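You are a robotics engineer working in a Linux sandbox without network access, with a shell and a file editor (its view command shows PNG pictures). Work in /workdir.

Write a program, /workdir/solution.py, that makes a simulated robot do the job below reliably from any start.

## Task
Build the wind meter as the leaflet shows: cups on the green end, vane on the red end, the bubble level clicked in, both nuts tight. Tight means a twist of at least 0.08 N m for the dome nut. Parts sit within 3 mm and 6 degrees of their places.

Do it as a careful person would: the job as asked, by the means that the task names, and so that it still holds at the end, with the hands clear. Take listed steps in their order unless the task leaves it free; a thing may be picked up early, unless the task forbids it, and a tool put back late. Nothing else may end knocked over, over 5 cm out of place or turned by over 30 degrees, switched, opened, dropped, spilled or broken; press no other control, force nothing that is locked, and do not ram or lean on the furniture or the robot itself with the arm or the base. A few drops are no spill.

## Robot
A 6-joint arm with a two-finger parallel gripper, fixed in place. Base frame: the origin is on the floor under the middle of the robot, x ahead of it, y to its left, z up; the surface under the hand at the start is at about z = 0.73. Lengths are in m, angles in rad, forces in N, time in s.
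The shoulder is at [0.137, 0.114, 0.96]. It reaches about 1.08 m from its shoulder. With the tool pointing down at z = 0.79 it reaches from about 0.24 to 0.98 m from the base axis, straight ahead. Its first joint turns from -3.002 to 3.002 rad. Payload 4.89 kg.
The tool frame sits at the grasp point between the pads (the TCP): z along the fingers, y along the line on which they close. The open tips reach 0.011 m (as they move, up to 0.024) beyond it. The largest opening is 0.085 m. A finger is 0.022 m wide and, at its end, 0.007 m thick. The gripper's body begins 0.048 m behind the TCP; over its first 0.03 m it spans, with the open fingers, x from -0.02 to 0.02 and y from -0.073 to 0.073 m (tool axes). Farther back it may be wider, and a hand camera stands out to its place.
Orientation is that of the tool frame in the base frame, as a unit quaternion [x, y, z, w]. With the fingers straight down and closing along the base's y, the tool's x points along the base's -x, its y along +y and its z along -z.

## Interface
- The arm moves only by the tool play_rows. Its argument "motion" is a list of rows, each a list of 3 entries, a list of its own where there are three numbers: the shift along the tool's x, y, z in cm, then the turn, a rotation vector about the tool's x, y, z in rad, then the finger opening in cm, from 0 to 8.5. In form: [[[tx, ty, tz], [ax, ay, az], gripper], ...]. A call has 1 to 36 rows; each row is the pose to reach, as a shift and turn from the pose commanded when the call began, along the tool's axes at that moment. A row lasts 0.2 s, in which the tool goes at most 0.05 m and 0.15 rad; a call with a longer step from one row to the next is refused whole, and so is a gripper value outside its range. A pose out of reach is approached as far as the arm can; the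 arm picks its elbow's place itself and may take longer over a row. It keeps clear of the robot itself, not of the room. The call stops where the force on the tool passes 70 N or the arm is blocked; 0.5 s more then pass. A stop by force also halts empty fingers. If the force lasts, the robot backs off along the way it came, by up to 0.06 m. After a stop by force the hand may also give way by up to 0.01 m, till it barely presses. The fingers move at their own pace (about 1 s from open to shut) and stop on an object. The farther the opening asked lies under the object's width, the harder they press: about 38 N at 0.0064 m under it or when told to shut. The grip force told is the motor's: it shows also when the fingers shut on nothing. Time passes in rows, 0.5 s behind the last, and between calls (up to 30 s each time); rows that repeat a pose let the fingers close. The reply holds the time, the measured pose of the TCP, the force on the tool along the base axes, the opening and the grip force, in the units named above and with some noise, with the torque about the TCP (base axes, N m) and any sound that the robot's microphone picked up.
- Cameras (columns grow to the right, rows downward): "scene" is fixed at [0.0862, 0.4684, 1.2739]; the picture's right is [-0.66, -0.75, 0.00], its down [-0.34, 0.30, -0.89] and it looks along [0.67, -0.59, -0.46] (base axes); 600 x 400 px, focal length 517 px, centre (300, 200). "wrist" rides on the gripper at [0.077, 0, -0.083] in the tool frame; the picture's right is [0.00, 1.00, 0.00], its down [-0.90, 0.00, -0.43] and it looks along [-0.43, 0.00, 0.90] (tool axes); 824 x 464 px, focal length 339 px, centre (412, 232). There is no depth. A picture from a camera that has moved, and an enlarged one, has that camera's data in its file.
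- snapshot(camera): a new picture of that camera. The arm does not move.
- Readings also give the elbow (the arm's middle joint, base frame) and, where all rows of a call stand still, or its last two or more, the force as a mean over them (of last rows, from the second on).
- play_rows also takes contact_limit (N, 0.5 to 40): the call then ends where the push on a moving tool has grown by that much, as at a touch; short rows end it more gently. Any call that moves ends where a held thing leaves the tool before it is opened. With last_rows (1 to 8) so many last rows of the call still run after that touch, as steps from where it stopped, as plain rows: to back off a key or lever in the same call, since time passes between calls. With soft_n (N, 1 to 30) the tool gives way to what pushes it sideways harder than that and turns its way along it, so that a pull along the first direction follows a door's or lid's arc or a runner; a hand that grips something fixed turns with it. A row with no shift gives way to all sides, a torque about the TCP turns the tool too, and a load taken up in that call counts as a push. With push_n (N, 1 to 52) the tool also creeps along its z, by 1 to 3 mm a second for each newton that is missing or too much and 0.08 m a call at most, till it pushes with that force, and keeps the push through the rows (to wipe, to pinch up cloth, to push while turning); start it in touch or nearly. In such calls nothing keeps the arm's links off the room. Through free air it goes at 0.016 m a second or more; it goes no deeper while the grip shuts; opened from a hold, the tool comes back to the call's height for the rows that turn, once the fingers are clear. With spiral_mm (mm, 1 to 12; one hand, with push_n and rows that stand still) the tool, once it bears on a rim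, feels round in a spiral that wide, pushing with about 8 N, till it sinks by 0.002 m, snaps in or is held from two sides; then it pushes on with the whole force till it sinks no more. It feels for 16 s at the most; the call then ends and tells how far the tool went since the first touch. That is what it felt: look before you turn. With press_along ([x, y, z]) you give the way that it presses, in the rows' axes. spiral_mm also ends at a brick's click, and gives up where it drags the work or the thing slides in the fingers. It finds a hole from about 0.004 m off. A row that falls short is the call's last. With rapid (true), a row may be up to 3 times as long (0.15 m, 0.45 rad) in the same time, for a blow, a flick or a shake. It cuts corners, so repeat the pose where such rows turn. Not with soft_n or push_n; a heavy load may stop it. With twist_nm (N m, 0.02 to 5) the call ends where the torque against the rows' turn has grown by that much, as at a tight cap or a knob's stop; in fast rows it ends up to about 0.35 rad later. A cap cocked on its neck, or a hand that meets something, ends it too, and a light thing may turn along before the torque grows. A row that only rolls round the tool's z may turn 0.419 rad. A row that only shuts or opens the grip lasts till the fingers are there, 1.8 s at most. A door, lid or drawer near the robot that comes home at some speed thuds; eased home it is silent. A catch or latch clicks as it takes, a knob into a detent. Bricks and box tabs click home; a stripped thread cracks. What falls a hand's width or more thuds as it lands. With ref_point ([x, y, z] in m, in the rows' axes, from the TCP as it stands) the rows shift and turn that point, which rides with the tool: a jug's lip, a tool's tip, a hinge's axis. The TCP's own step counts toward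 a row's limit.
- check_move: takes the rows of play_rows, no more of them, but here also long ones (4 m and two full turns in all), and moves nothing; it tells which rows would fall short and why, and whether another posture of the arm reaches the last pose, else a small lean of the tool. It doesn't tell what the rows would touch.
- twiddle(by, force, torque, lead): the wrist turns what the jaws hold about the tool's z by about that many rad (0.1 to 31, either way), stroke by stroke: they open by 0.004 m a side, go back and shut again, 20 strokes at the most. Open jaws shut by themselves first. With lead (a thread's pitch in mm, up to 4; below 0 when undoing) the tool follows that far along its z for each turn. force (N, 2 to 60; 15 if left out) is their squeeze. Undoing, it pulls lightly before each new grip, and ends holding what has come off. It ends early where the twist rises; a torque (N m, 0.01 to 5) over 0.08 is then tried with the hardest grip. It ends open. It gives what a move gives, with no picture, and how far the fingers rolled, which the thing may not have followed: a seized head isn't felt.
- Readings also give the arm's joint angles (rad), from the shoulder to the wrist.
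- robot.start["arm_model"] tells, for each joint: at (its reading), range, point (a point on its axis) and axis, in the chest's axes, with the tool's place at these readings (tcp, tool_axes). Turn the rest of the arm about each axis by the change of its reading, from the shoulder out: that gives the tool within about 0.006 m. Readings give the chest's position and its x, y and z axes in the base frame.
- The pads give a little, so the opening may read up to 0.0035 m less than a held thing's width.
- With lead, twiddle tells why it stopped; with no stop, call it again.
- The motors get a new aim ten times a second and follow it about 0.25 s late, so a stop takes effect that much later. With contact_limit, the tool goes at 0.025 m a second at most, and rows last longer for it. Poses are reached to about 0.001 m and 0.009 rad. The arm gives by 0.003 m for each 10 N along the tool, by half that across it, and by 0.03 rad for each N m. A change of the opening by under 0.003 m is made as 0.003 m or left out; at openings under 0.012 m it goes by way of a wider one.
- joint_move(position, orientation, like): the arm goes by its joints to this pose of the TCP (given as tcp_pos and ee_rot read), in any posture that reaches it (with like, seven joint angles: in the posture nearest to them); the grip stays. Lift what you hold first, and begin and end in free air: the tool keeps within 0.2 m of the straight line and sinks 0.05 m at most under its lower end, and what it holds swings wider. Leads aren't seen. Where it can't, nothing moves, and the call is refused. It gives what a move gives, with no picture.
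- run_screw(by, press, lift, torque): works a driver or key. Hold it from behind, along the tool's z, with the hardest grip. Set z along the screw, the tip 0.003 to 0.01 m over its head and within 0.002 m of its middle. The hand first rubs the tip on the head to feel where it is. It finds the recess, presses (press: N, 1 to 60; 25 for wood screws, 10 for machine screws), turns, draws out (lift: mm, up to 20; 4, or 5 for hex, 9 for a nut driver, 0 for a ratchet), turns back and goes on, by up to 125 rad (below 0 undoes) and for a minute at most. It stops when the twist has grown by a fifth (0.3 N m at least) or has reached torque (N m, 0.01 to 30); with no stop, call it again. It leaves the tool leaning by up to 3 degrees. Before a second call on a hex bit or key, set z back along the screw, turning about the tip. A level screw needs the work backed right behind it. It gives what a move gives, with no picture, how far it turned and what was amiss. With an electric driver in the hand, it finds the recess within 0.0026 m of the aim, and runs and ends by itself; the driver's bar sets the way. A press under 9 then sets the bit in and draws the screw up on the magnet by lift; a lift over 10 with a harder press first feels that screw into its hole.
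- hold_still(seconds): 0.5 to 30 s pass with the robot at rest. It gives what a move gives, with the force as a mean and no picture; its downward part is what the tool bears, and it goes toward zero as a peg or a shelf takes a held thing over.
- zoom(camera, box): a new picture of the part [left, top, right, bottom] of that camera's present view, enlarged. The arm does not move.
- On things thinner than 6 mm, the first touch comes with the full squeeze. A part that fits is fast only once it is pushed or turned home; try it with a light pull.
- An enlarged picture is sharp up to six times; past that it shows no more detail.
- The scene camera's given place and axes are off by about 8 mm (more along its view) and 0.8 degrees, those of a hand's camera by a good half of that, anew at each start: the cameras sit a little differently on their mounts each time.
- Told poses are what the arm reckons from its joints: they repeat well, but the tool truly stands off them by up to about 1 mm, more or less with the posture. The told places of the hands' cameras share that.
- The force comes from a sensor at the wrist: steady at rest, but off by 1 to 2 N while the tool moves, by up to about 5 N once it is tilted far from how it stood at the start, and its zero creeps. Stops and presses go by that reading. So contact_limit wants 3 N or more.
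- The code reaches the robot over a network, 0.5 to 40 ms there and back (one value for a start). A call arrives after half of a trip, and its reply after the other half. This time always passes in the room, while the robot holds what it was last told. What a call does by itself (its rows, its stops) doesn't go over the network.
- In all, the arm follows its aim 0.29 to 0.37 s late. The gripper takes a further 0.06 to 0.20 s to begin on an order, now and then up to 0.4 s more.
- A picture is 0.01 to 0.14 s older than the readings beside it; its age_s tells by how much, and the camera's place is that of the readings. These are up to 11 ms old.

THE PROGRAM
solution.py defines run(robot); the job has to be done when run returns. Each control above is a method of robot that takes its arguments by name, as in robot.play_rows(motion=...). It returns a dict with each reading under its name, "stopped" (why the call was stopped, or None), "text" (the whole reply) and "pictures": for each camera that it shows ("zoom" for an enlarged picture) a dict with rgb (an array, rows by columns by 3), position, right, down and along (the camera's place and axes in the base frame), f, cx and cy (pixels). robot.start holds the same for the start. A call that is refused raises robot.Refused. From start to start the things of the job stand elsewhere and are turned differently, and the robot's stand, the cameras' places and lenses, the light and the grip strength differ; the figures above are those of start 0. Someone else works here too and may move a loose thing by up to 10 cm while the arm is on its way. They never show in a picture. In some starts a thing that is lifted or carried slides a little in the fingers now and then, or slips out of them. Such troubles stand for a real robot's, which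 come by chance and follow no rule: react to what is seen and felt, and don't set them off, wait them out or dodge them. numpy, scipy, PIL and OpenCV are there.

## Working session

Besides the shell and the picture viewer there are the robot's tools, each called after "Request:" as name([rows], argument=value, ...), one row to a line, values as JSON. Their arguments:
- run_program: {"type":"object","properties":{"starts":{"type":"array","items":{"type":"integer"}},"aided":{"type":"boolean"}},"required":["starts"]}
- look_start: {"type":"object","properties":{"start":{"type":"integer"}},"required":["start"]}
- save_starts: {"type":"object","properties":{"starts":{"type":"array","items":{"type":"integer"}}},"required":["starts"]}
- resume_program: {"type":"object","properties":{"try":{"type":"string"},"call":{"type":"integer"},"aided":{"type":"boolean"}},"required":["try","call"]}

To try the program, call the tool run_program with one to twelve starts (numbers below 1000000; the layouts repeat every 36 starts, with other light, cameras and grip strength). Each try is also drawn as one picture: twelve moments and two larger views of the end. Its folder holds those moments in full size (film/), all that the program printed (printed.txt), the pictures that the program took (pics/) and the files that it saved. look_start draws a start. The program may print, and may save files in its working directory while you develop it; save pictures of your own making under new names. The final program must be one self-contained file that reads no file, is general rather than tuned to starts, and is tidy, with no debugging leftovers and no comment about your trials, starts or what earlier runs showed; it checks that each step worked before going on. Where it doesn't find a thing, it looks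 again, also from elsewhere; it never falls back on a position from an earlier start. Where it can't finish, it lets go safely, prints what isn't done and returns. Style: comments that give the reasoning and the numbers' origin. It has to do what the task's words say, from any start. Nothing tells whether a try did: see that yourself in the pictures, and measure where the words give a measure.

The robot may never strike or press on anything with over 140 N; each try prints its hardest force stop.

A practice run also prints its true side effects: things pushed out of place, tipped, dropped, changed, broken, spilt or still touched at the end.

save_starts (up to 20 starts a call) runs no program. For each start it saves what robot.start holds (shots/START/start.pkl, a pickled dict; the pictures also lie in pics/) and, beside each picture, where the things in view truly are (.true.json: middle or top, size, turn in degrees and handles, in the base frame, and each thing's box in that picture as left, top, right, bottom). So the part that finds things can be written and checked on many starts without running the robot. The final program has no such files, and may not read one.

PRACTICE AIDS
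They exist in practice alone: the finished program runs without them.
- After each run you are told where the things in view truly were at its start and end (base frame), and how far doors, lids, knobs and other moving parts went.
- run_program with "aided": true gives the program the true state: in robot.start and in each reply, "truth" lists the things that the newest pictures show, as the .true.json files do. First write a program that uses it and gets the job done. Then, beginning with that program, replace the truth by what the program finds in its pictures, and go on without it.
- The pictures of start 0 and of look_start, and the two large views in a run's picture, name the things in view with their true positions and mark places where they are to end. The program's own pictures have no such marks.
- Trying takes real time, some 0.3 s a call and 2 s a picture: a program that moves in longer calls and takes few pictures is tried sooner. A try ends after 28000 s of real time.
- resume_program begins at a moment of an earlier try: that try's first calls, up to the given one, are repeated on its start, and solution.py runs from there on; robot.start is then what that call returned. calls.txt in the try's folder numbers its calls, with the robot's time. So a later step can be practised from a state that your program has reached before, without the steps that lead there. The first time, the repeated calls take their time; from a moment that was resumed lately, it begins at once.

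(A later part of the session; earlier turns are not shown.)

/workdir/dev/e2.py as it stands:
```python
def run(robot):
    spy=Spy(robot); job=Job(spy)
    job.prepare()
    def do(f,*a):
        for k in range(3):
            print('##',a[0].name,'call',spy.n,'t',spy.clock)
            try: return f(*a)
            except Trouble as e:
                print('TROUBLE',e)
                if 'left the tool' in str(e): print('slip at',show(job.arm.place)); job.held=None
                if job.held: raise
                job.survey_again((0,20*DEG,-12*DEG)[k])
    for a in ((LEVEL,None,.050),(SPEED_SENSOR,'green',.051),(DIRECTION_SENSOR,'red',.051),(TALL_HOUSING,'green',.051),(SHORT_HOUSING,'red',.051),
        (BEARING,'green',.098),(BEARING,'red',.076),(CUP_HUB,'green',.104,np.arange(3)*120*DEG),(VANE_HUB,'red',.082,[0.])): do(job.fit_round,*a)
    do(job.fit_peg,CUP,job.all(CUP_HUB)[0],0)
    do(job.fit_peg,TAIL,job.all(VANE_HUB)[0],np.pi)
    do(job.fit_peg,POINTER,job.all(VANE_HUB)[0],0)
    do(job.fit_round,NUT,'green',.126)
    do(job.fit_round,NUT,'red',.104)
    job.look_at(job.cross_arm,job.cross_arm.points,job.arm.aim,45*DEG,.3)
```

```bash
cd /workdir; ls; ls dev; wc -l dev/p*.py dev/d_dev.py dev/e2.py; ls runs
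```

```text
__pycache__
dev
pics
runs
shots
solution.py
start0
base.py
d_dev.py
e1.py
e2.py
ed.py
lg.sh
mk.sh
mont.py
p1_geo.py
p2_kit.py
p3_see.py
p4_arm.py
p5_find.py
p6_bench.py
p7_job.py
t1.py
t10.py
t11.py
t12.py
t2.py
t3.py
t4.py
t5.py
t6.py
t7.py
t8.py
t9.py
tl.py
vis0.py
  219 dev/p1_geo.py
  111 dev/p2_kit.py
  179 dev/p3_see.py
  181 dev/p4_arm.py
  278 dev/p5_find.py
  240 dev/p6_bench.py
  264 dev/p7_job.py
   32 dev/d_dev.py
   20 dev/e2.py
 1524 total
002_start0
003_start0
004_start0
005_start0
006_start0
007_start1
007_start12
007_start16
007_start3
007_start4
007_start5
007_start6
007_start7
007_start8
007_start9
008_start0
009_start0
010_start0
010_start16
011_start0
011_start16
012_start0
012_start8
```

```bash
cd /workdir/dev; cat p1_geo.py p2_kit.py
```

```text
import itertools

import cv2
import numpy as np
from scipy.optimize import least_squares
from scipy.spatial import cKDTree
from scipy.spatial.transform import Rotation

MM = 0.001
DEG = np.pi / 180
X, Y, Z = np.eye(3)
SAME = np.eye(4)


class Trouble(Exception):
    """A step did not work out; the text says how."""


# ----------------------------------------------------------------------------------------
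# Poses (4 x 4 matrices)
# ----------------------------------------------------------------------------------------

def length(v):
    return np.linalg.norm(v, axis=-1)


def unit(v):
    return v / np.maximum(length(v), 1e-12)[..., None]


def wrap(angle, period=2 * np.pi):
    return (angle + period / 2) % period - period / 2


def pose(axes=np.eye(3), origin=(0, 0, 0)):
    result = np.eye(4)
    result[:3, :3], result[:3, 3] = axes, origin
    return result


def shift(vector):
    return pose(origin=vector)


def turn(vector):
    return pose(cv2.Rodrigues(np.asarray(vector, float))[0])


def turn_vector(place):
    return Rotation.from_matrix(place[:3, :3]).as_rotvec()


def inverse(place):
    return pose(place[:3, :3].T, -place[:3, 3] @ place[:3, :3])


def apply(place, points):
    return np.asarray(points) @ place[:3, :3].T + place[:3, 3]


def heading(vector):
    return np.arctan2(vector[1], vector[0])


def level_way(angle):
    return np.array([np.cos(angle), np.sin(angle), 0])


def blend(first, last, share):
    """The pose that share of the way from first to last."""
    result = first @ turn(share * turn_vector(inverse(first) @ last))
    result[:3, 3] = first[:3, 3] + share * (last[:3, 3] - first[:3, 3])
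    return result


def pointing_down(yaw, lean=0.0):
    """Fingers down and leaning toward yaw, with the camera on the side they lean away from."""
    return turn(yaw * Z) @ turn(-lean * Y) @ pose(np.diag([-1.0, 1, -1]))


# ----------------------------------------------------------------------------------------
# Shapes
# ----------------------------------------------------------------------------------------

def along_lines(starts, ends, spacing):
    """Evenly spread points on straight lines, with each line's direction."""
    starts, ends = np.asarray(starts, float), np.asarray(ends, float)
    counts = np.ceil(length(ends - starts) / spacing).astype(int)
    line = np.repeat(np.arange(len(counts)), counts)
    share = np.concatenate([(np.arange(n) + 0.5) / max(n, 1) for n in counts])
    return starts[line] + share[:, None] * (ends - starts)[line], unit(ends - starts)[line]


def along_circle(radius, height, spacing):
    angle = np.linspace(0, 2 * np.pi, max(8, int(2 * np.pi * radius / spacing)), endpoint=False)
    cos, sin = np.cos(angle), np.sin(angle)
    return np.c_[radius * cos, radius * sin, height + 0 * cos], np.c_[-sin, cos, 0 * cos]


def joined(pairs):
    return tuple(np.concatenate(column) for column in zip(*pairs))


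class Solid:
    """An outline (mm, anticlockwise) spun about z or, given a thickness, drawn out along y."""

    GRID = 0.1 * MM

    def __init__(self, outline, thickness=None, place=SAME, rings=(), squares=()):
        self.outline = np.array(outline, float) * MM
        self.half = thickness and thickness * MM / 2
        self.place = place
        sides = unit(np.roll(self.outline, -1, 0) - self.outline)
        bends = np.arccos(np.clip((sides * np.roll(sides, 1, 0)).sum(1), -1, 1))
        self.corners = self.outline[bends > 25 * DEG]
        # A sharp corner shows all round, as do the given rings (radius, height), which are
        # printed on the solid. A blunt one shows only where it forms the silhouette.
        self.rings = [c for c in self.outline[bends > 55 * DEG] if c[0] > 0] + [np.array(r) * MM for r in rings]
        self.blunt = [(self.outline[k], sides[[k - 1, k]]) for k in np.flatnonzero((bends > 25 * DEG) & (bends <= 55 * DEG))]
        self.squares = squares      # the mouths of sockets
        # The inside is kept as a bitmap, pared by 0.2 mm so that no edge hides itself.
        self.low = self.outline.min(0) - 5 * self.GRID
        cells = np.round((self.outline - self.low) / self.GRID).astype(np.int32)
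        if not self.half:
            cells[self.outline[:, 0] == 0, 0] = 0
        bitmap = cv2.fillPoly(np.zeros(cells.max(0)[::-1] + 6, np.uint8), [cells], 1)
        self.bitmap = cv2.erode(bitmap, np.ones((5, 5))) > 0

    def holds(self, points):
        x, y, z = np.moveaxis(apply(inverse(self.place), points), -1, 0)
        across = x if self.half else np.hypot(x, y)
        rows, columns = self.bitmap.shape
        inside = self.bitmap[np.clip((z - self.low[1]) / self.GRID + 0.5, 0, rows - 1).astype(int),
                             np.clip((across - self.low[0]) / self.GRID + 0.5, 0, columns - 1).astype(int)]
        return inside & (np.abs(y) < self.half - 0.2 * MM) if self.half else inside

    def edges(self, eye, spacing):
        """Points and directions of all lines that may show in a picture taken from eye."""
        flat, way = along_lines(self.outline, np.roll(self.outline, -1, 0), spacing)
        if self.half:
            found = [(np.insert(flat, 1, y, 1), np.insert(way, 1, 0, 1)) for y in (-self.half, self.half)]
            found.append(along_lines(*(np.insert(self.corners, 1, y, 1) for y in (-self.half, self.half)), spacing))
        else:
            found = [along_circle(*ring, spacing) for ring in self.rings]
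            found += [along_lines(s, np.roll(s, -1, 0), spacing) for s in self.squares]
            eye = apply(inverse(self.place), eye)
            found += self.horizons(eye, flat, way)
            for (radius, height), sides in self.blunt:
                points, ways = along_circle(radius, height, spacing)
                facing = [(np.cross(ways, Z) * up - Z * out) * (eye - points) for out, up in sides]
                keep = facing[0].sum(1) * facing[1].sum(1) < 0
                found.append((points[keep], ways[keep]))
        points, ways = joined(found)
        return apply(self.place, points), ways @ self.place[:3, :3].T

    @staticmethod
    def horizons(eye, flat, way):
        """Where the line of sight grazes the spun surface, left and right."""
        (radius, height), (outward, upward) = flat.T, (way[:, 1], -way[:, 0])
        cos = radius - upward * (eye[2] - height) / np.where(outward > 0.01, outward, 1e-9)
        cos /= max(np.hypot(eye[0], eye[1]), 1e-9)
        keep = (np.abs(cos) < 1) & (outward > 0.01)
        found = []
        for side in (-1, 1):
            angle = heading(eye) + side * np.arccos(cos[keep])
            spoke = np.c_[np.cos(angle), np.sin(angle), 0 * angle]
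            points = spoke * radius[keep, None] + Z * height[keep, None]
            normals = spoke * outward[keep, None] + Z * upward[keep, None]
            found.append((points, unit(np.cross(normals, eye - points))))
        return found

    def skin(self, spacing):
        """Points all over the surface."""
        flat = np.r_[self.outline, along_lines(self.outline, np.roll(self.outline, -1, 0), spacing)[0]]
        if self.half:
            cells = np.argwhere(self.bitmap[::round(spacing / self.GRID), ::round(spacing / self.GRID)])
            face = self.low + cells[:, ::-1] * spacing
            layers = np.linspace(-self.half, self.half, int(2 * self.half / spacing) + 2)
            found = [np.insert(flat, 1, y, 1) for y in layers] + [np.insert(face, 1, y, 1) for y in layers[[0, -1]]]
        else:
            found = [along_circle(*ring, spacing)[0] for ring in flat]
        points = apply(self.place, np.concatenate(found))
        return points[np.unique(np.round(points * 2 / spacing), axis=0, return_index=True)[1]]


class Shape:
    """A rigid thing made of solids."""

    def __init__(self, name, *solids, spacing=3 * MM):
        self.name, self.solids = name, solids
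        self.skin = np.concatenate([solid.skin(spacing) for solid in solids])
        self.low, self.high = self.skin.min(0), self.skin.max(0)
        self.middle = (self.low + self.high) / 2
        self.size = length(self.high - self.low)

    def holds(self, points):
        return np.any([solid.holds(points) for solid in self.solids], 0)

    def edges(self, eye, spacing):
        """The edges that the shape does not hide from eye itself."""
        points, ways = joined([solid.edges(eye, spacing) for solid in self.solids])
        steps = np.r_[0, np.geomspace(0.3 * MM, 8 * MM, 14), np.arange(9 * MM, min(self.size, 0.1), 1.2 * MM)]
        hidden = self.holds(points[:, None] + steps[:, None] * unit(eye - points)[:, None]).any(1)
        return points[~hidden], ways[~hidden]


def block(x_from, x_to, z_from, z_to, thickness, place=SAME):
    return Solid([(x_from, z_from), (x_to, z_from), (x_to, z_to), (x_from, z_to)], thickness, place)


def drum(radius, z_from, z_to, place=SAME):
    return Solid([(0, z_from), (radius, z_from), (radius, z_to), (0, z_to)], place=place)


def arc(radius, z_middle, from_degrees, to_degrees):
    angles = np.linspace(from_degrees, to_degrees, 31) * DEG
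    return list(zip(np.round(radius * np.cos(angles), 6), z_middle + radius * np.sin(angles)))


# ----------------------------------------------------------------------------------------
# The kit. Sizes are in mm, measured in enlarged pictures of the hand camera. A round part
# has its origin in the middle of its underside. A part with a peg has it where peg and stem
# cross, with x along the stem and the peg down.
# ----------------------------------------------------------------------------------------

BORE = 3.3                  # radius of every bore; the shafts have 3.0
SOCKET_RADIUS = 13.4 * MM   # from a hub's axis to the middle of a socket
HUB_FACE = 16 * MM          # the face with the sockets
HUB_HEIGHT = 22 * MM
STEM_HALF = 3 * MM          # stems are 6 mm square and rest on the hub's face
PEG_DEPTH = 11 * MM         # how far a peg goes into its socket
BOWL = np.array([56, 3, 0]) * MM   # middle of a cup's rim
HALF_SPAN = 115 * MM        # from the middle of the cross arm to a shaft
BEAM_TOP = 50 * MM
THREAD_PITCH = 1 * MM       # M6


def sensor(name):
    return Shape(name, Solid([(BORE, 0), (13.5, 0), (13.5, 8.5), (BORE, 8.5)], rings=[(13.5, 6.9)]))


def housing(name, top):
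    return Shape(name, Solid([(15, 0), (19, 0), (19, 13), (13.5, 21), (13.5, top - 0.8), (12.7, top),
                              (10.3, top), (9.8, top - 0.6), (9.8, top - 3), (BORE, top - 3),
                              (BORE, 12), (15, 12)], rings=[(10.1, top)]))


def hub(name, sockets):
    """Each socket is given by its direction in degrees and its width."""
    mouths = [apply(turn(angle * DEG * Z) @ shift([SOCKET_RADIUS, 0, HUB_FACE]),
                    np.array([(-1, -1, 0), (1, -1, 0), (1, 1, 0), (-1, 1, 0)]) * (8.6, width, 0) * MM / 2)
              for angle, width in sockets]
    return Shape(name, Solid([(BORE, 0), (21, 0), (21, 15.4), (20.4, 16), (7.5, 16), (7.5, 22), (BORE, 22)],
                             rings=[(20.7, 15.7)], squares=mouths))


def peg(width):
    return Solid([(-2.8, -14.4), (2.8, -14.4), (4, -13.2), (4, 3), (-4, 3), (-4, -13.2)], width)


def shaft(top, place=SAME):
    return Solid([(0, top - 25), (3, top - 25), (3, top - 2), (2, top), (0, top)], place=place)


LEVEL = Shape("bubble level", Solid([(0, 0), (9.9, 0), (9.9, 11.3), (9.2, 12), (0, 12)],
                                    rings=[(3.95, 12), (3.55, 12), (2.3, 12)]))
SPEED_SENSOR = sensor("speed sensor")
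DIRECTION_SENSOR = sensor("direction sensor")
TALL_HOUSING = housing("tall housing", 50)
SHORT_HOUSING = housing("short housing", 28)
SEAL_RINGS = [(7.9, 6), (5.05, 6)]
BEARING = Shape("ball bearing", Solid([(BORE, 0), (9.4, 0), (9.4, 5.6), (8.9, 6), (BORE, 6)], rings=SEAL_RINGS))
CUP_HUB = hub("cup hub", [(0, 8.6), (120, 8.6), (240, 8.6)])
VANE_HUB = hub("vane hub", [(0, 6.6), (180, 11.6)])
NUT = Shape("dome nut", Solid([(3, 0), (12, 0), (12, 10.7)] + arc(13.2, 4.8, 29, 90) + [(0, 12), (3, 12)]))
CUP = Shape("wind cup", peg(8), block(4, 37, -2.8, 2.8, 5.6),
            Solid(arc(20, 0, -90, 0) + arc(18.7, 0, 0, -90), place=shift(BOWL) @ turn(-90 * DEG * X)))
TAIL = Shape("vane tail", peg(11), block(4, 50, -3, 3, 6),
             Solid([(35, -3), (60, -11.3), (98, -11.3), (100, -10.3), (100.7, -8.5), (104.3, 46.5), (103.5, 49),
                    (101, 50.3), (83.5, 50.3), (81.5, 49.5), (35, 3)], 2))
POINTER = Shape("vane pointer", peg(6), block(4, 26, -3, 3, 6),
                Solid([(0, 26), (4.5, 26), (7, 29.3), (7, 42), (4.5, 51.5), (1.5, 57.7), (0, 57.7)],
                      place=turn(90 * DEG * Y)))

# The cross arm has its origin under the middle of its foot and x toward the red end.
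GREEN, RED = shift(-HALF_SPAN * X), shift(HALF_SPAN * X)
SEAT = Solid([(10.5, 50), (12.3, 50), (12.3, 53.8), (10.5, 53.8)])
CROSS_ARM = Shape("cross arm", drum(50, 0, 13), drum(13, 13, 36.5), block(-115, 115, 36.5, 50, 28), SEAT,
                  drum(19.1, 33.5, 50.4, GREEN), drum(3, 50.4, 110.6, GREEN), shaft(135.6, GREEN),
                  drum(19.1, 33.5, 50.4, RED), drum(3, 50.4, 88.6, RED), shaft(113.6, RED))
SHAFT_TIP = Shape("shaft", shaft(0))
LEVEL_SEAT = Shape("seat of the level", SEAT)

# What holds the parts at the start. A rack has its origin on the mat under a socket of its
# rail, with x the way the stems point.
BEARING_STAND = Shape("bearing stand", drum(14.5, 0, 3.5), drum(5.5, 3.5, 11))
CUP_RACK = Shape("cup rack", block(-21, 70, 0, 5, 156), block(-13, 13, 5, 23, 156))
VANE_RACK = Shape("vane rack", block(-21, 78, 0, 5, 110), block(-13, 13, 5, 23, 110))
# An A3 board that leans back by 28 degrees; taking it as steeper errs on the safe side.
LEAFLET = Shape("leaflet", block(0, 3, 0, 305, 425, turn(25 * DEG * Y)), spacing=8 * MM)
MAT_TOP, TABLE_TOP = 0.738, 0.730
MAT_HALF = np.array([0.18, 0.41])


# ----------------------------------------------------------------------------------------
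# The hand, as boxes in the tool frame
# ----------------------------------------------------------------------------------------

PAD_HALF = 11 * MM


def tip_reach(opening):
    """How far the tips stand beyond the TCP. They swing on 57 mm links, from 24 mm to 11 mm."""
    return 11 * MM + 57 * MM * (np.sqrt(1 - (opening / 2 / (57 * MM) - 0.103) ** 2) - 0.767)


def hand_boxes(opening):
    """Lower and upper corners: pad, pad holder, knuckle and links of each finger, then the rest."""
    side, tip = opening / 2 / MM, tip_reach(opening) / MM
    finger = [((-11, side, tip - 38), (11, side + 7, tip)),
              ((-8, side + 7, tip - 38), (8, side + 14, tip - 3)),
              ((-14, side, tip - 58), (14, side + 32, tip - 36)),
              ((-20, min(side, 12 + side / 3), -48), (20, min(side + 48, 73), tip - 50))]
    mirrored = [((a[0], -b[1], a[2]), (b[0], -a[1], b[2])) for a, b in finger]
    rest = [((-20, -73, -95), (20, 73, -48)), ((-40, -42, -190), (40, 42, -92)),
            ((-56, -20, -128), (-30, 20, -78)), ((38, -16, -128), (100, 16, -80)),
            ((-65, -65, -305), (65, 65, -180))]
    return np.array(finger + mirrored + rest).transpose(1, 0, 2) * MM
```

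```bash
cd /workdir/dev; cat p3_see.py p4_arm.py
```

```text
# ----------------------------------------------------------------------------------------
# Pictures, and fitting shapes to their edges
# ----------------------------------------------------------------------------------------

FAINT = 5.0     # a step in shade of this size counts as half an edge; the grain stays under it


def told_camera(picture):
    axes = np.array([picture["right"], picture["down"], picture["along"]]).T
    return pose(Rotation.from_matrix(axes).as_matrix(), picture["position"])


class View:
    """A picture with the camera's pose and, for the hand camera, the hand's."""

    def __init__(self, picture, correction=SAME, hand=None, opening=0.0):
        self.rgb = np.asarray(picture["rgb"])
        self.told = told_camera(picture)
        self.camera = self.told @ correction
        self.hand, self.opening = hand, opening
        self.focal = picture["f"]
        self.centre = np.array([picture["cx"], picture["cy"]]) - 0.5
        self.size = np.array(self.rgb.shape[1::-1])
        # The square root spreads the dark shades, where the black parts have their edges.
        self.shades = cv2.GaussianBlur(16 * np.sqrt(self.rgb.astype(np.float32) + 6), (0, 0), 0.8)

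    @property
    def eye(self):
        return self.camera[:3, 3]

    def project(self, points):
        local = apply(inverse(self.camera), points)
        return self.centre + self.focal * local[..., :2] / np.maximum(local[..., 2:], 1e-3)

    def on_plane(self, pixels, height):
        slopes = (np.asarray(pixels, float) - self.centre) / self.focal
        rays = np.concatenate([slopes, np.ones_like(slopes[..., :1])], -1) @ self.camera[:3, :3].T
        return self.eye + rays * (height - self.eye[2]) / np.minimum(rays[..., 2:], -1e-6)

    def pixel_size(self, point):
        return length(point - self.eye) / self.focal

    def shows(self, points):
        """Which points lie in the frame and not behind the hand."""
        pixels = self.project(points)
        shown = ((pixels > 4) & (pixels < self.size - 5)).all(-1)
        if self.hand is not None:
            low, high = hand_boxes(self.opening)[:, :9]
            eye, ends = apply(inverse(self.hand), self.eye), apply(inverse(self.hand), points)
            ray = (ends - eye)[..., None, :] + 1e-9
            first, second = (low - 0.5 * MM - eye) / ray, (high + 0.5 * MM - eye) / ray
            enters, leaves = np.minimum(first, second).max(-1), np.maximum(first, second).min(-1)
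            shown &= ~((enters < leaves) & (enters < 1) & (leaves > 0)).any(-1)
        return shown

    def outline(self, shape, place, most=500):
        """The edges of a shape that this view shows, in the shape's frame."""
        spacing = max(5 * self.pixel_size(place[:3, 3]), shape.size / 120)
        points, ways = shape.edges(apply(inverse(place), self.eye), spacing)
        keep = np.flatnonzero(self.shows(apply(place, points)))
        # Lines that run toward the camera crowd together; one point for each spot is enough.
        spots = np.round(self.project(apply(place, points[keep])) * self.pixel_size(place[:3, 3]) / (0.6 * spacing))
        keep = keep[np.sort(np.unique(spots, axis=0, return_index=True)[1])]
        keep = keep[np.linspace(0, len(keep) - 1, min(most, len(keep))).astype(int)]
        return points[keep], ways[keep]

    def steps_across(self, points, ways, reach):
        """Look reach pixels to both sides of each point; gives where the shade steps, and how much."""
        pixels = self.project(points)
        along = unit(self.project(points + 0.1 * MM * ways) - pixels)
        normal = np.c_[along[:, 1], -along[:, 0]]
        offsets = np.arange(-reach - 2, reach + 3.0)
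        grid = (pixels[:, None, None] + offsets[:, None, None] * normal[:, None, None]
                + np.linspace(-3, 3, 5)[:, None] * along[:, None, None])
        shades = cv2.remap(self.shades, grid.reshape(len(points), -1, 2).astype(np.float32), None,
                           cv2.INTER_LINEAR, borderMode=cv2.BORDER_REPLICATE)
        shades = shades.reshape(len(points), len(offsets), 5, 3).mean(2)
        step = length(shades[:, 2:] - shades[:, :-2]) / np.sqrt(3)
        before, here, after = step[:, :-2], step[:, 1:-1], step[:, 2:]
        peak = (here >= before) & (here > after)
        vertex = 0.5 * (before - after) / np.minimum(before - 2 * here + after, -1e-6)
        return pixels, normal, offsets[2:-2] + peak * vertex, peak * here

    def edge_maps(self, shrink):
        """For eight directions, how much each spot of the shrunk picture looks like such an edge."""
        small = cv2.resize(self.shades, None, fx=1 / shrink, fy=1 / shrink, interpolation=cv2.INTER_AREA)
        right, down = (cv2.Sobel(small, cv2.CV_32F, *d) / 4 for d in ((1, 0), (0, 1)))
        steps = np.array([length(down * np.cos(a) - right * np.sin(a)) / np.sqrt(3)
                          for a in np.arange(8) * np.pi / 8], np.float32)
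        steps = np.maximum(steps - np.roll(steps, 4, 0), 0)
        return np.pad(steps / (steps + 3 * FAINT), ((0, 0), (1, 1), (1, 1)))


def rate_places(views, shape, places, grain, like=None):
    """How well the shape's edges lie on edges at each of many places, which are grain apart."""
    like = places[len(places) // 2] if like is None else like
    places = np.asarray(places)
    total = np.zeros(len(places))
    for view in views:
        points, ways = view.outline(shape, like, most=160)
        if len(points) < 8:
            continue
        shrink = max(1.0, grain / view.pixel_size(like[:3, 3]))
        maps = view.edge_maps(shrink)
        for first in range(0, len(places), 2000):
            some = places[first:first + 2000]
            pixels, ahead = (view.project(p @ some[:, :3, :3].transpose(0, 2, 1) + some[:, None, :3, 3])
                             for p in (points, points + 0.1 * MM * ways))
            way = np.arctan2(*np.moveaxis(ahead - pixels, -1, 0)[::-1])
            cell = np.clip((pixels + 0.5) / shrink + 1, 0, np.array(maps.shape[:0:-1]) - 1).astype(int)
            found = maps[np.round(way * 8 / np.pi).astype(int) % 8, cell[..., 1], cell[..., 0]]
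            total[first:first + 2000] += found.mean(1) / len(views)
    return total


def spread(place, *ranges):
    """All places made by moving along (or, with an angle, about) the given axes of a place.

    Each range is (move, axis, reach, step), move being shift or turn.
    """
    places = place[None]
    for move, axis, reach, step in ranges:
        count = round(reach / step)
        moves = np.array([move(axis * step * k) for k in range(-count, count + 1)])
        places = (places[:, None] @ moves[None]).reshape(-1, 4, 4)
    return places


def fit(views, shape, place, slack, reach=1.2 * MM, expected=None):
    """Pull a shape's edges onto the edges in the views; gives its place and the share that met one.

    slack is the spread of the place about the expected one: three shifts and three turns in
    the shape's frame. Each edge point is drawn to all steps of shade near it, the nearer and
    stronger the more, and "near" narrows from round to round.
    """
    expected = place if expected is None else expected
    stiffness = np.diag(1 / np.square(slack))
    met = 0.0
    for near in (reach, reach / 2.5, reach / 5):
        seen = []
        for view in views:
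            points, ways = view.outline(shape, place)
            if len(points) >= 8:
                pixel = view.pixel_size(place[:3, 3])
                pixels = int(np.clip(near / pixel, 3, 30))
                seen.append((view, points, pixel, pixels)
                            + view.steps_across(apply(place, points), ways @ place[:3, :3].T, pixels))
        if not seen:
            return place, 0.0
        for narrowing in np.geomspace(2, 5, 5):
            away = inverse(expected) @ place
            matrix, pull, shares = stiffness.copy(), -stiffness @ np.r_[away[:3, 3], turn_vector(away)], []
            for view, points, pixel, pixels, start, normal, offset, step in seen:
                world = apply(place, points)
                now = view.project(world)
                miss = offset - ((now - start) * normal).sum(1)[:, None]
                strength = step ** 2 / (step ** 2 + FAINT ** 2)
                draw = strength * np.sqrt(step / FAINT) * np.exp(-0.5 * (miss / max(0.7, pixels / narrowing)) ** 2)
                drawn = draw.sum(1)
                slope = np.stack([((view.project(world + 0.01 * MM * axis) - now) * normal).sum(1)
                                  for axis in place[:3, :3].T], 1) / (0.01 * MM)
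                slope = np.c_[slope, np.cross(points, slope)]
                # Errors of neighbouring points are alike, so a view counts as 30 readings,
                # each good to half a pixel or, where that is finer, to the model's 0.1 mm.
                weight = drawn / (drawn + 0.2) * 30 / len(points) / max(0.5, 0.1 * MM / pixel) ** 2
                matrix += (slope.T * weight) @ slope
                pull += (slope.T * weight) @ ((draw * miss).sum(1) / (drawn + 1e-9))
                shares.append((strength * (np.abs(miss) < max(1.0, 0.25 * MM / pixel))).max(1))
            change = np.linalg.solve(matrix, pull)
            place = place @ shift(change[:3]) @ turn(change[3:])
            met = np.concatenate(shares).mean()
    return place, met


def slack(shifts, turns):
    """A spread for fit, from mm and degrees."""
    return np.r_[np.broadcast_to(shifts, 3) * MM, np.broadcast_to(turns, 3) * DEG]


# ----------------------------------------------------------------------------------------
# The arm and the hand camera
# ----------------------------------------------------------------------------------------

ROW_SHIFT, ROW_TURN, ROWS = 0.045, 0.13, 36     # a little under the limits of play_rows


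class Arm:
    """Moves by absolute poses, and works out beforehand which of them the arm reaches."""

    def __init__(self, robot):
        self.robot = robot
        model = robot.start["arm_model"]
        real = [k for k, axis in enumerate(model["axis"]) if np.any(axis)]
        self.real, self.limits = real, np.array(model["range"])[real]
        base, shoulder, elbow, wrist, bend, _ = np.array(model["point"])[real]
        sideways, outward = np.array(model["axis"])[real][[1, 4]]
        self.base = base + robot.start["chest position"]
        self.upper_arm, self.forearm = (length(v - (v @ sideways) * sideways) for v in (elbow - shoulder, wrist - elbow))
        self.side_step = (bend - base) @ sideways
        self.wrist_step = abs((model["tcp"] - bend) @ outward)
        self.hand_length = (model["tcp"] - bend) @ np.array(model["tool_axes"][2])
        self.note(robot.start)
        self.aim = self.place.copy()
        self.opening = min(self.width, 85 * MM)

    def note(self, reply):
        self.place = pose(Rotation.from_quat(reply["ee_rot"]).as_matrix(), reply["tcp_pos"])
        self.joints = np.array(reply["joint angles"])[self.real]
        self.force = np.array(reply.get("mean force", reply["ft_force"]))
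        self.width = reply["grip_width"]
        self.text = reply["text"]
        return reply["stopped"]

    @property
    def flipped(self):
        return self.joints[4] < 0

    def solve(self, place, flipped=False):
        """Joint angles for a pose, elbow up, or None if it is out of easy reach."""
        tool_x, _, tool_z, tcp = place[:3].T
        centre = tcp - self.hand_length * tool_z - self.base
        if length(centre[:2]) < 0.28:
            return None
        swing = heading(centre) - np.arcsin(self.side_step / length(centre[:2]))
        out, side = level_way(swing), level_way(swing + np.pi / 2)
        bend = np.arccos(np.clip(tool_z @ side, -1, 1)) * (-1 if flipped else 1)
        if abs(np.sin(bend)) < 0.35:    # near this stretch the wrist would spin round
            return None
        pitch = np.arctan2(-(tool_z @ out) / np.sin(bend), -tool_z[2] / np.sin(bend))
        link = np.cos(pitch) * out - np.sin(pitch) * Z
        roll = np.arctan2(tool_x @ np.cross(link, tool_z), -tool_x @ link)
        wrist = centre - self.wrist_step * link
        cos = (((wrist @ out) ** 2 + wrist[2] ** 2 - self.upper_arm ** 2 - self.forearm ** 2)
               / (2 * self.upper_arm * self.forearm))
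        if not -1 < cos < np.cos(0.22):     # 5 mm short of the stretched arm
            return None
        elbow = np.arccos(cos)
        shoulder = np.arctan2(wrist @ out, wrist[2]) - np.arctan2(self.forearm * np.sin(elbow),
                                                                 self.upper_arm + self.forearm * cos)
        middle = self.limits[3].mean()
        joints = np.array([wrap(swing), shoulder, elbow, middle + wrap(shoulder + elbow - pitch - middle), bend, roll])
        return joints if ((joints > self.limits[:, 0] + 0.15) & (joints < self.limits[:, 1] - 0.15)).all() else None

    def forward(self, joints):
        """The tool's pose at these joint angles, and points along the wrist and the forearm."""
        swing, shoulder, elbow, wrist_turn, bend, roll = joints
        out, side = level_way(swing), level_way(swing + np.pi / 2)
        upper, fore = (np.sin(angle) * out + np.cos(angle) * Z for angle in (shoulder, shoulder + elbow))
        end = self.base + self.upper_arm * upper + self.forearm * fore
        wrist = end + self.side_step * side
        pitch = shoulder + elbow - wrist_turn
        link = np.cos(pitch) * out - np.sin(pitch) * Z
        tool_z = np.cos(bend) * side + np.sin(bend) * np.cross(side, link)
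        tool_x = -np.cos(roll) * link + np.sin(roll) * np.cross(link, tool_z)
        place = pose(np.array([tool_x, np.cross(tool_z, tool_x), tool_z]).T,
                     wrist + self.wrist_step * link + self.hand_length * tool_z)
        return place, np.array([wrist, (wrist + end) / 2, end, end - 0.08 * fore, end - 0.16 * fore])

    def bearing(self, point):
        """The yaw in which the hand leans straight away from the shoulder."""
        away = (point - self.base)[:2]
        return heading(away) - np.arcsin(min(1, self.side_step / length(away)))

    def move(self, *places, opening=None, step=ROW_SHIFT, rest=0, **options):
        """Go through the places on straight lines. Gives the reason if the robot stopped."""
        if opening is not None:
            self.opening = float(np.clip(opening, 0, 85 * MM))
        path, last = [], self.aim
        for place in places or [self.aim]:
            between = inverse(last) @ place
            count = int(max(length(between[:3, 3]) / step, length(turn_vector(between)) / ROW_TURN) + 0.999)
            path += [blend(last, place, (k + 1) / max(count, 1)) for k in range(max(count, 1))]
            last = place
        path += [last] * rest
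        while path:
            # A call ends before its turn nears half a circle, where rotation vectors jump.
            moves = [inverse(self.aim) @ place for place in path[:ROWS]]
            moves = list(itertools.takewhile(lambda m: length(turn_vector(m)) < 2.8, moves))
            rows = [[(100 * m[:3, 3]).tolist(), turn_vector(m).tolist(), 100 * self.opening] for m in moves]
            stopped = self.note(self.robot.play_rows(motion=rows, **options))
            if stopped:
                self.aim = self.nearest([self.aim] + path[:len(rows)])
                return stopped
            self.aim, path = path[len(rows) - 1], path[len(rows):]
        # The arm takes its aim in steps of 0.9 mm and 9 mrad. A larger miss means that
        # the aim reckoned here has drifted from the robot's own.
        miss = inverse(self.aim) @ self.place
        if "push_n" in options or length(miss[:3, 3]) > 6 * MM or length(turn_vector(miss)) > 0.03:
            self.aim = self.place.copy()
        return None

    def nearest(self, path):
        """The pose on a path that the tool has got to."""
        fine = [blend(a, b, share) for a, b in zip(path, path[1:]) for share in np.linspace(0, 1, 21)]
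        miss = [inverse(place) @ self.place for place in fine]
        best = fine[np.argmin([length(m[:3, 3]) + 0.03 * length(turn_vector(m)) for m in miss])].copy()
        way = unit(path[-1][:3, 3] - path[0][:3, 3])
        best[:3, 3] += way * ((self.place[:3, 3] - best[:3, 3]) @ way)
        return best

    def settle(self, place):
        """In free air: go to a pose, and take up any drift of the aim."""
        self.move(place, rest=2)
        for _ in range(2):
            miss = inverse(place) @ self.place
            if length(miss[:3, 3]) < 0.75 * MM and length(turn_vector(miss)) < 0.0095:
                break
            self.aim = blend(self.aim, self.place, 0.6)
            self.move(place, rest=2)

    def grip(self, opening):
        self.move(opening=opening, rest=2)
        return self.width

    def feel(self, way, limit=4.0, step=1 * MM):
        """Go along a way until the push has grown by limit; True at such a touch.

        A stop takes a third of a second, in which 1 mm rows add about 4 N.
        """
        return self.move(shift(way) @ self.aim, step=step, contact_limit=limit) is not None

    def swing(self, place, joints):
        """Change between the two postures of the wrist, which no straight move can."""
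        like = np.zeros(7)
        like[self.real] = joints
        stopped = self.note(self.robot.joint_move(position=place[:3, 3].tolist(), like=like.tolist(),
                                                  orientation=Rotation.from_matrix(place[:3, :3]).as_quat().tolist()))
        self.aim = self.place.copy()
        return stopped


class Eye:
    """The hand camera. Its true place on the hand is found once, by calibrate."""

    def __init__(self, arm):
        self.arm = arm
        picture = arm.robot.start["pictures"]["wrist"]
        self.mount = inverse(arm.place) @ told_camera(picture)
        self.focal, self.size = picture["f"], np.array(picture["rgb"].shape[1::-1])
        self.correction = SAME

    def zoom(self, box):
        picture = self.arm.robot.zoom(camera="wrist", box=[int(round(edge)) for edge in box])["pictures"]["zoom"]
        return View(picture, self.correction, self.arm.place, self.arm.width)

    def look(self, points, border=6 * MM):
        """An enlarged picture that takes in the points; six times is as sharp as it gets."""
        local = apply(inverse(self.arm.place @ self.mount @ self.correction), np.reshape(points, (-1, 3)))
        pixels = self.size / 2 + self.focal * local[:, :2] / np.maximum(local[:, 2:], 0.02)
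        low, high = pixels.min(0), pixels.max(0)
        needed = high - low + 2 * border * self.focal / max(local[:, 2].min(), 0.02)
        half = self.size / 2 * np.clip((needed / self.size).max(), 1 / 6, 1)
        middle = np.clip((low + high) / 2, half, self.size - half)
        return self.zoom(np.r_[middle - half, middle + half])

    def stand(self, point, distance, yaw, lean, off_axis, aside=0.0):
        """The hand's pose from which the camera sees a point, off_axis toward the fingers."""
        hand = pointing_down(yaw, lean)
        ray = unit(np.array([-np.tan(off_axis), np.tan(aside), 1]))
        return shift(point - apply(hand, self.mount[:3, 3] + distance * ray)) @ hand
```

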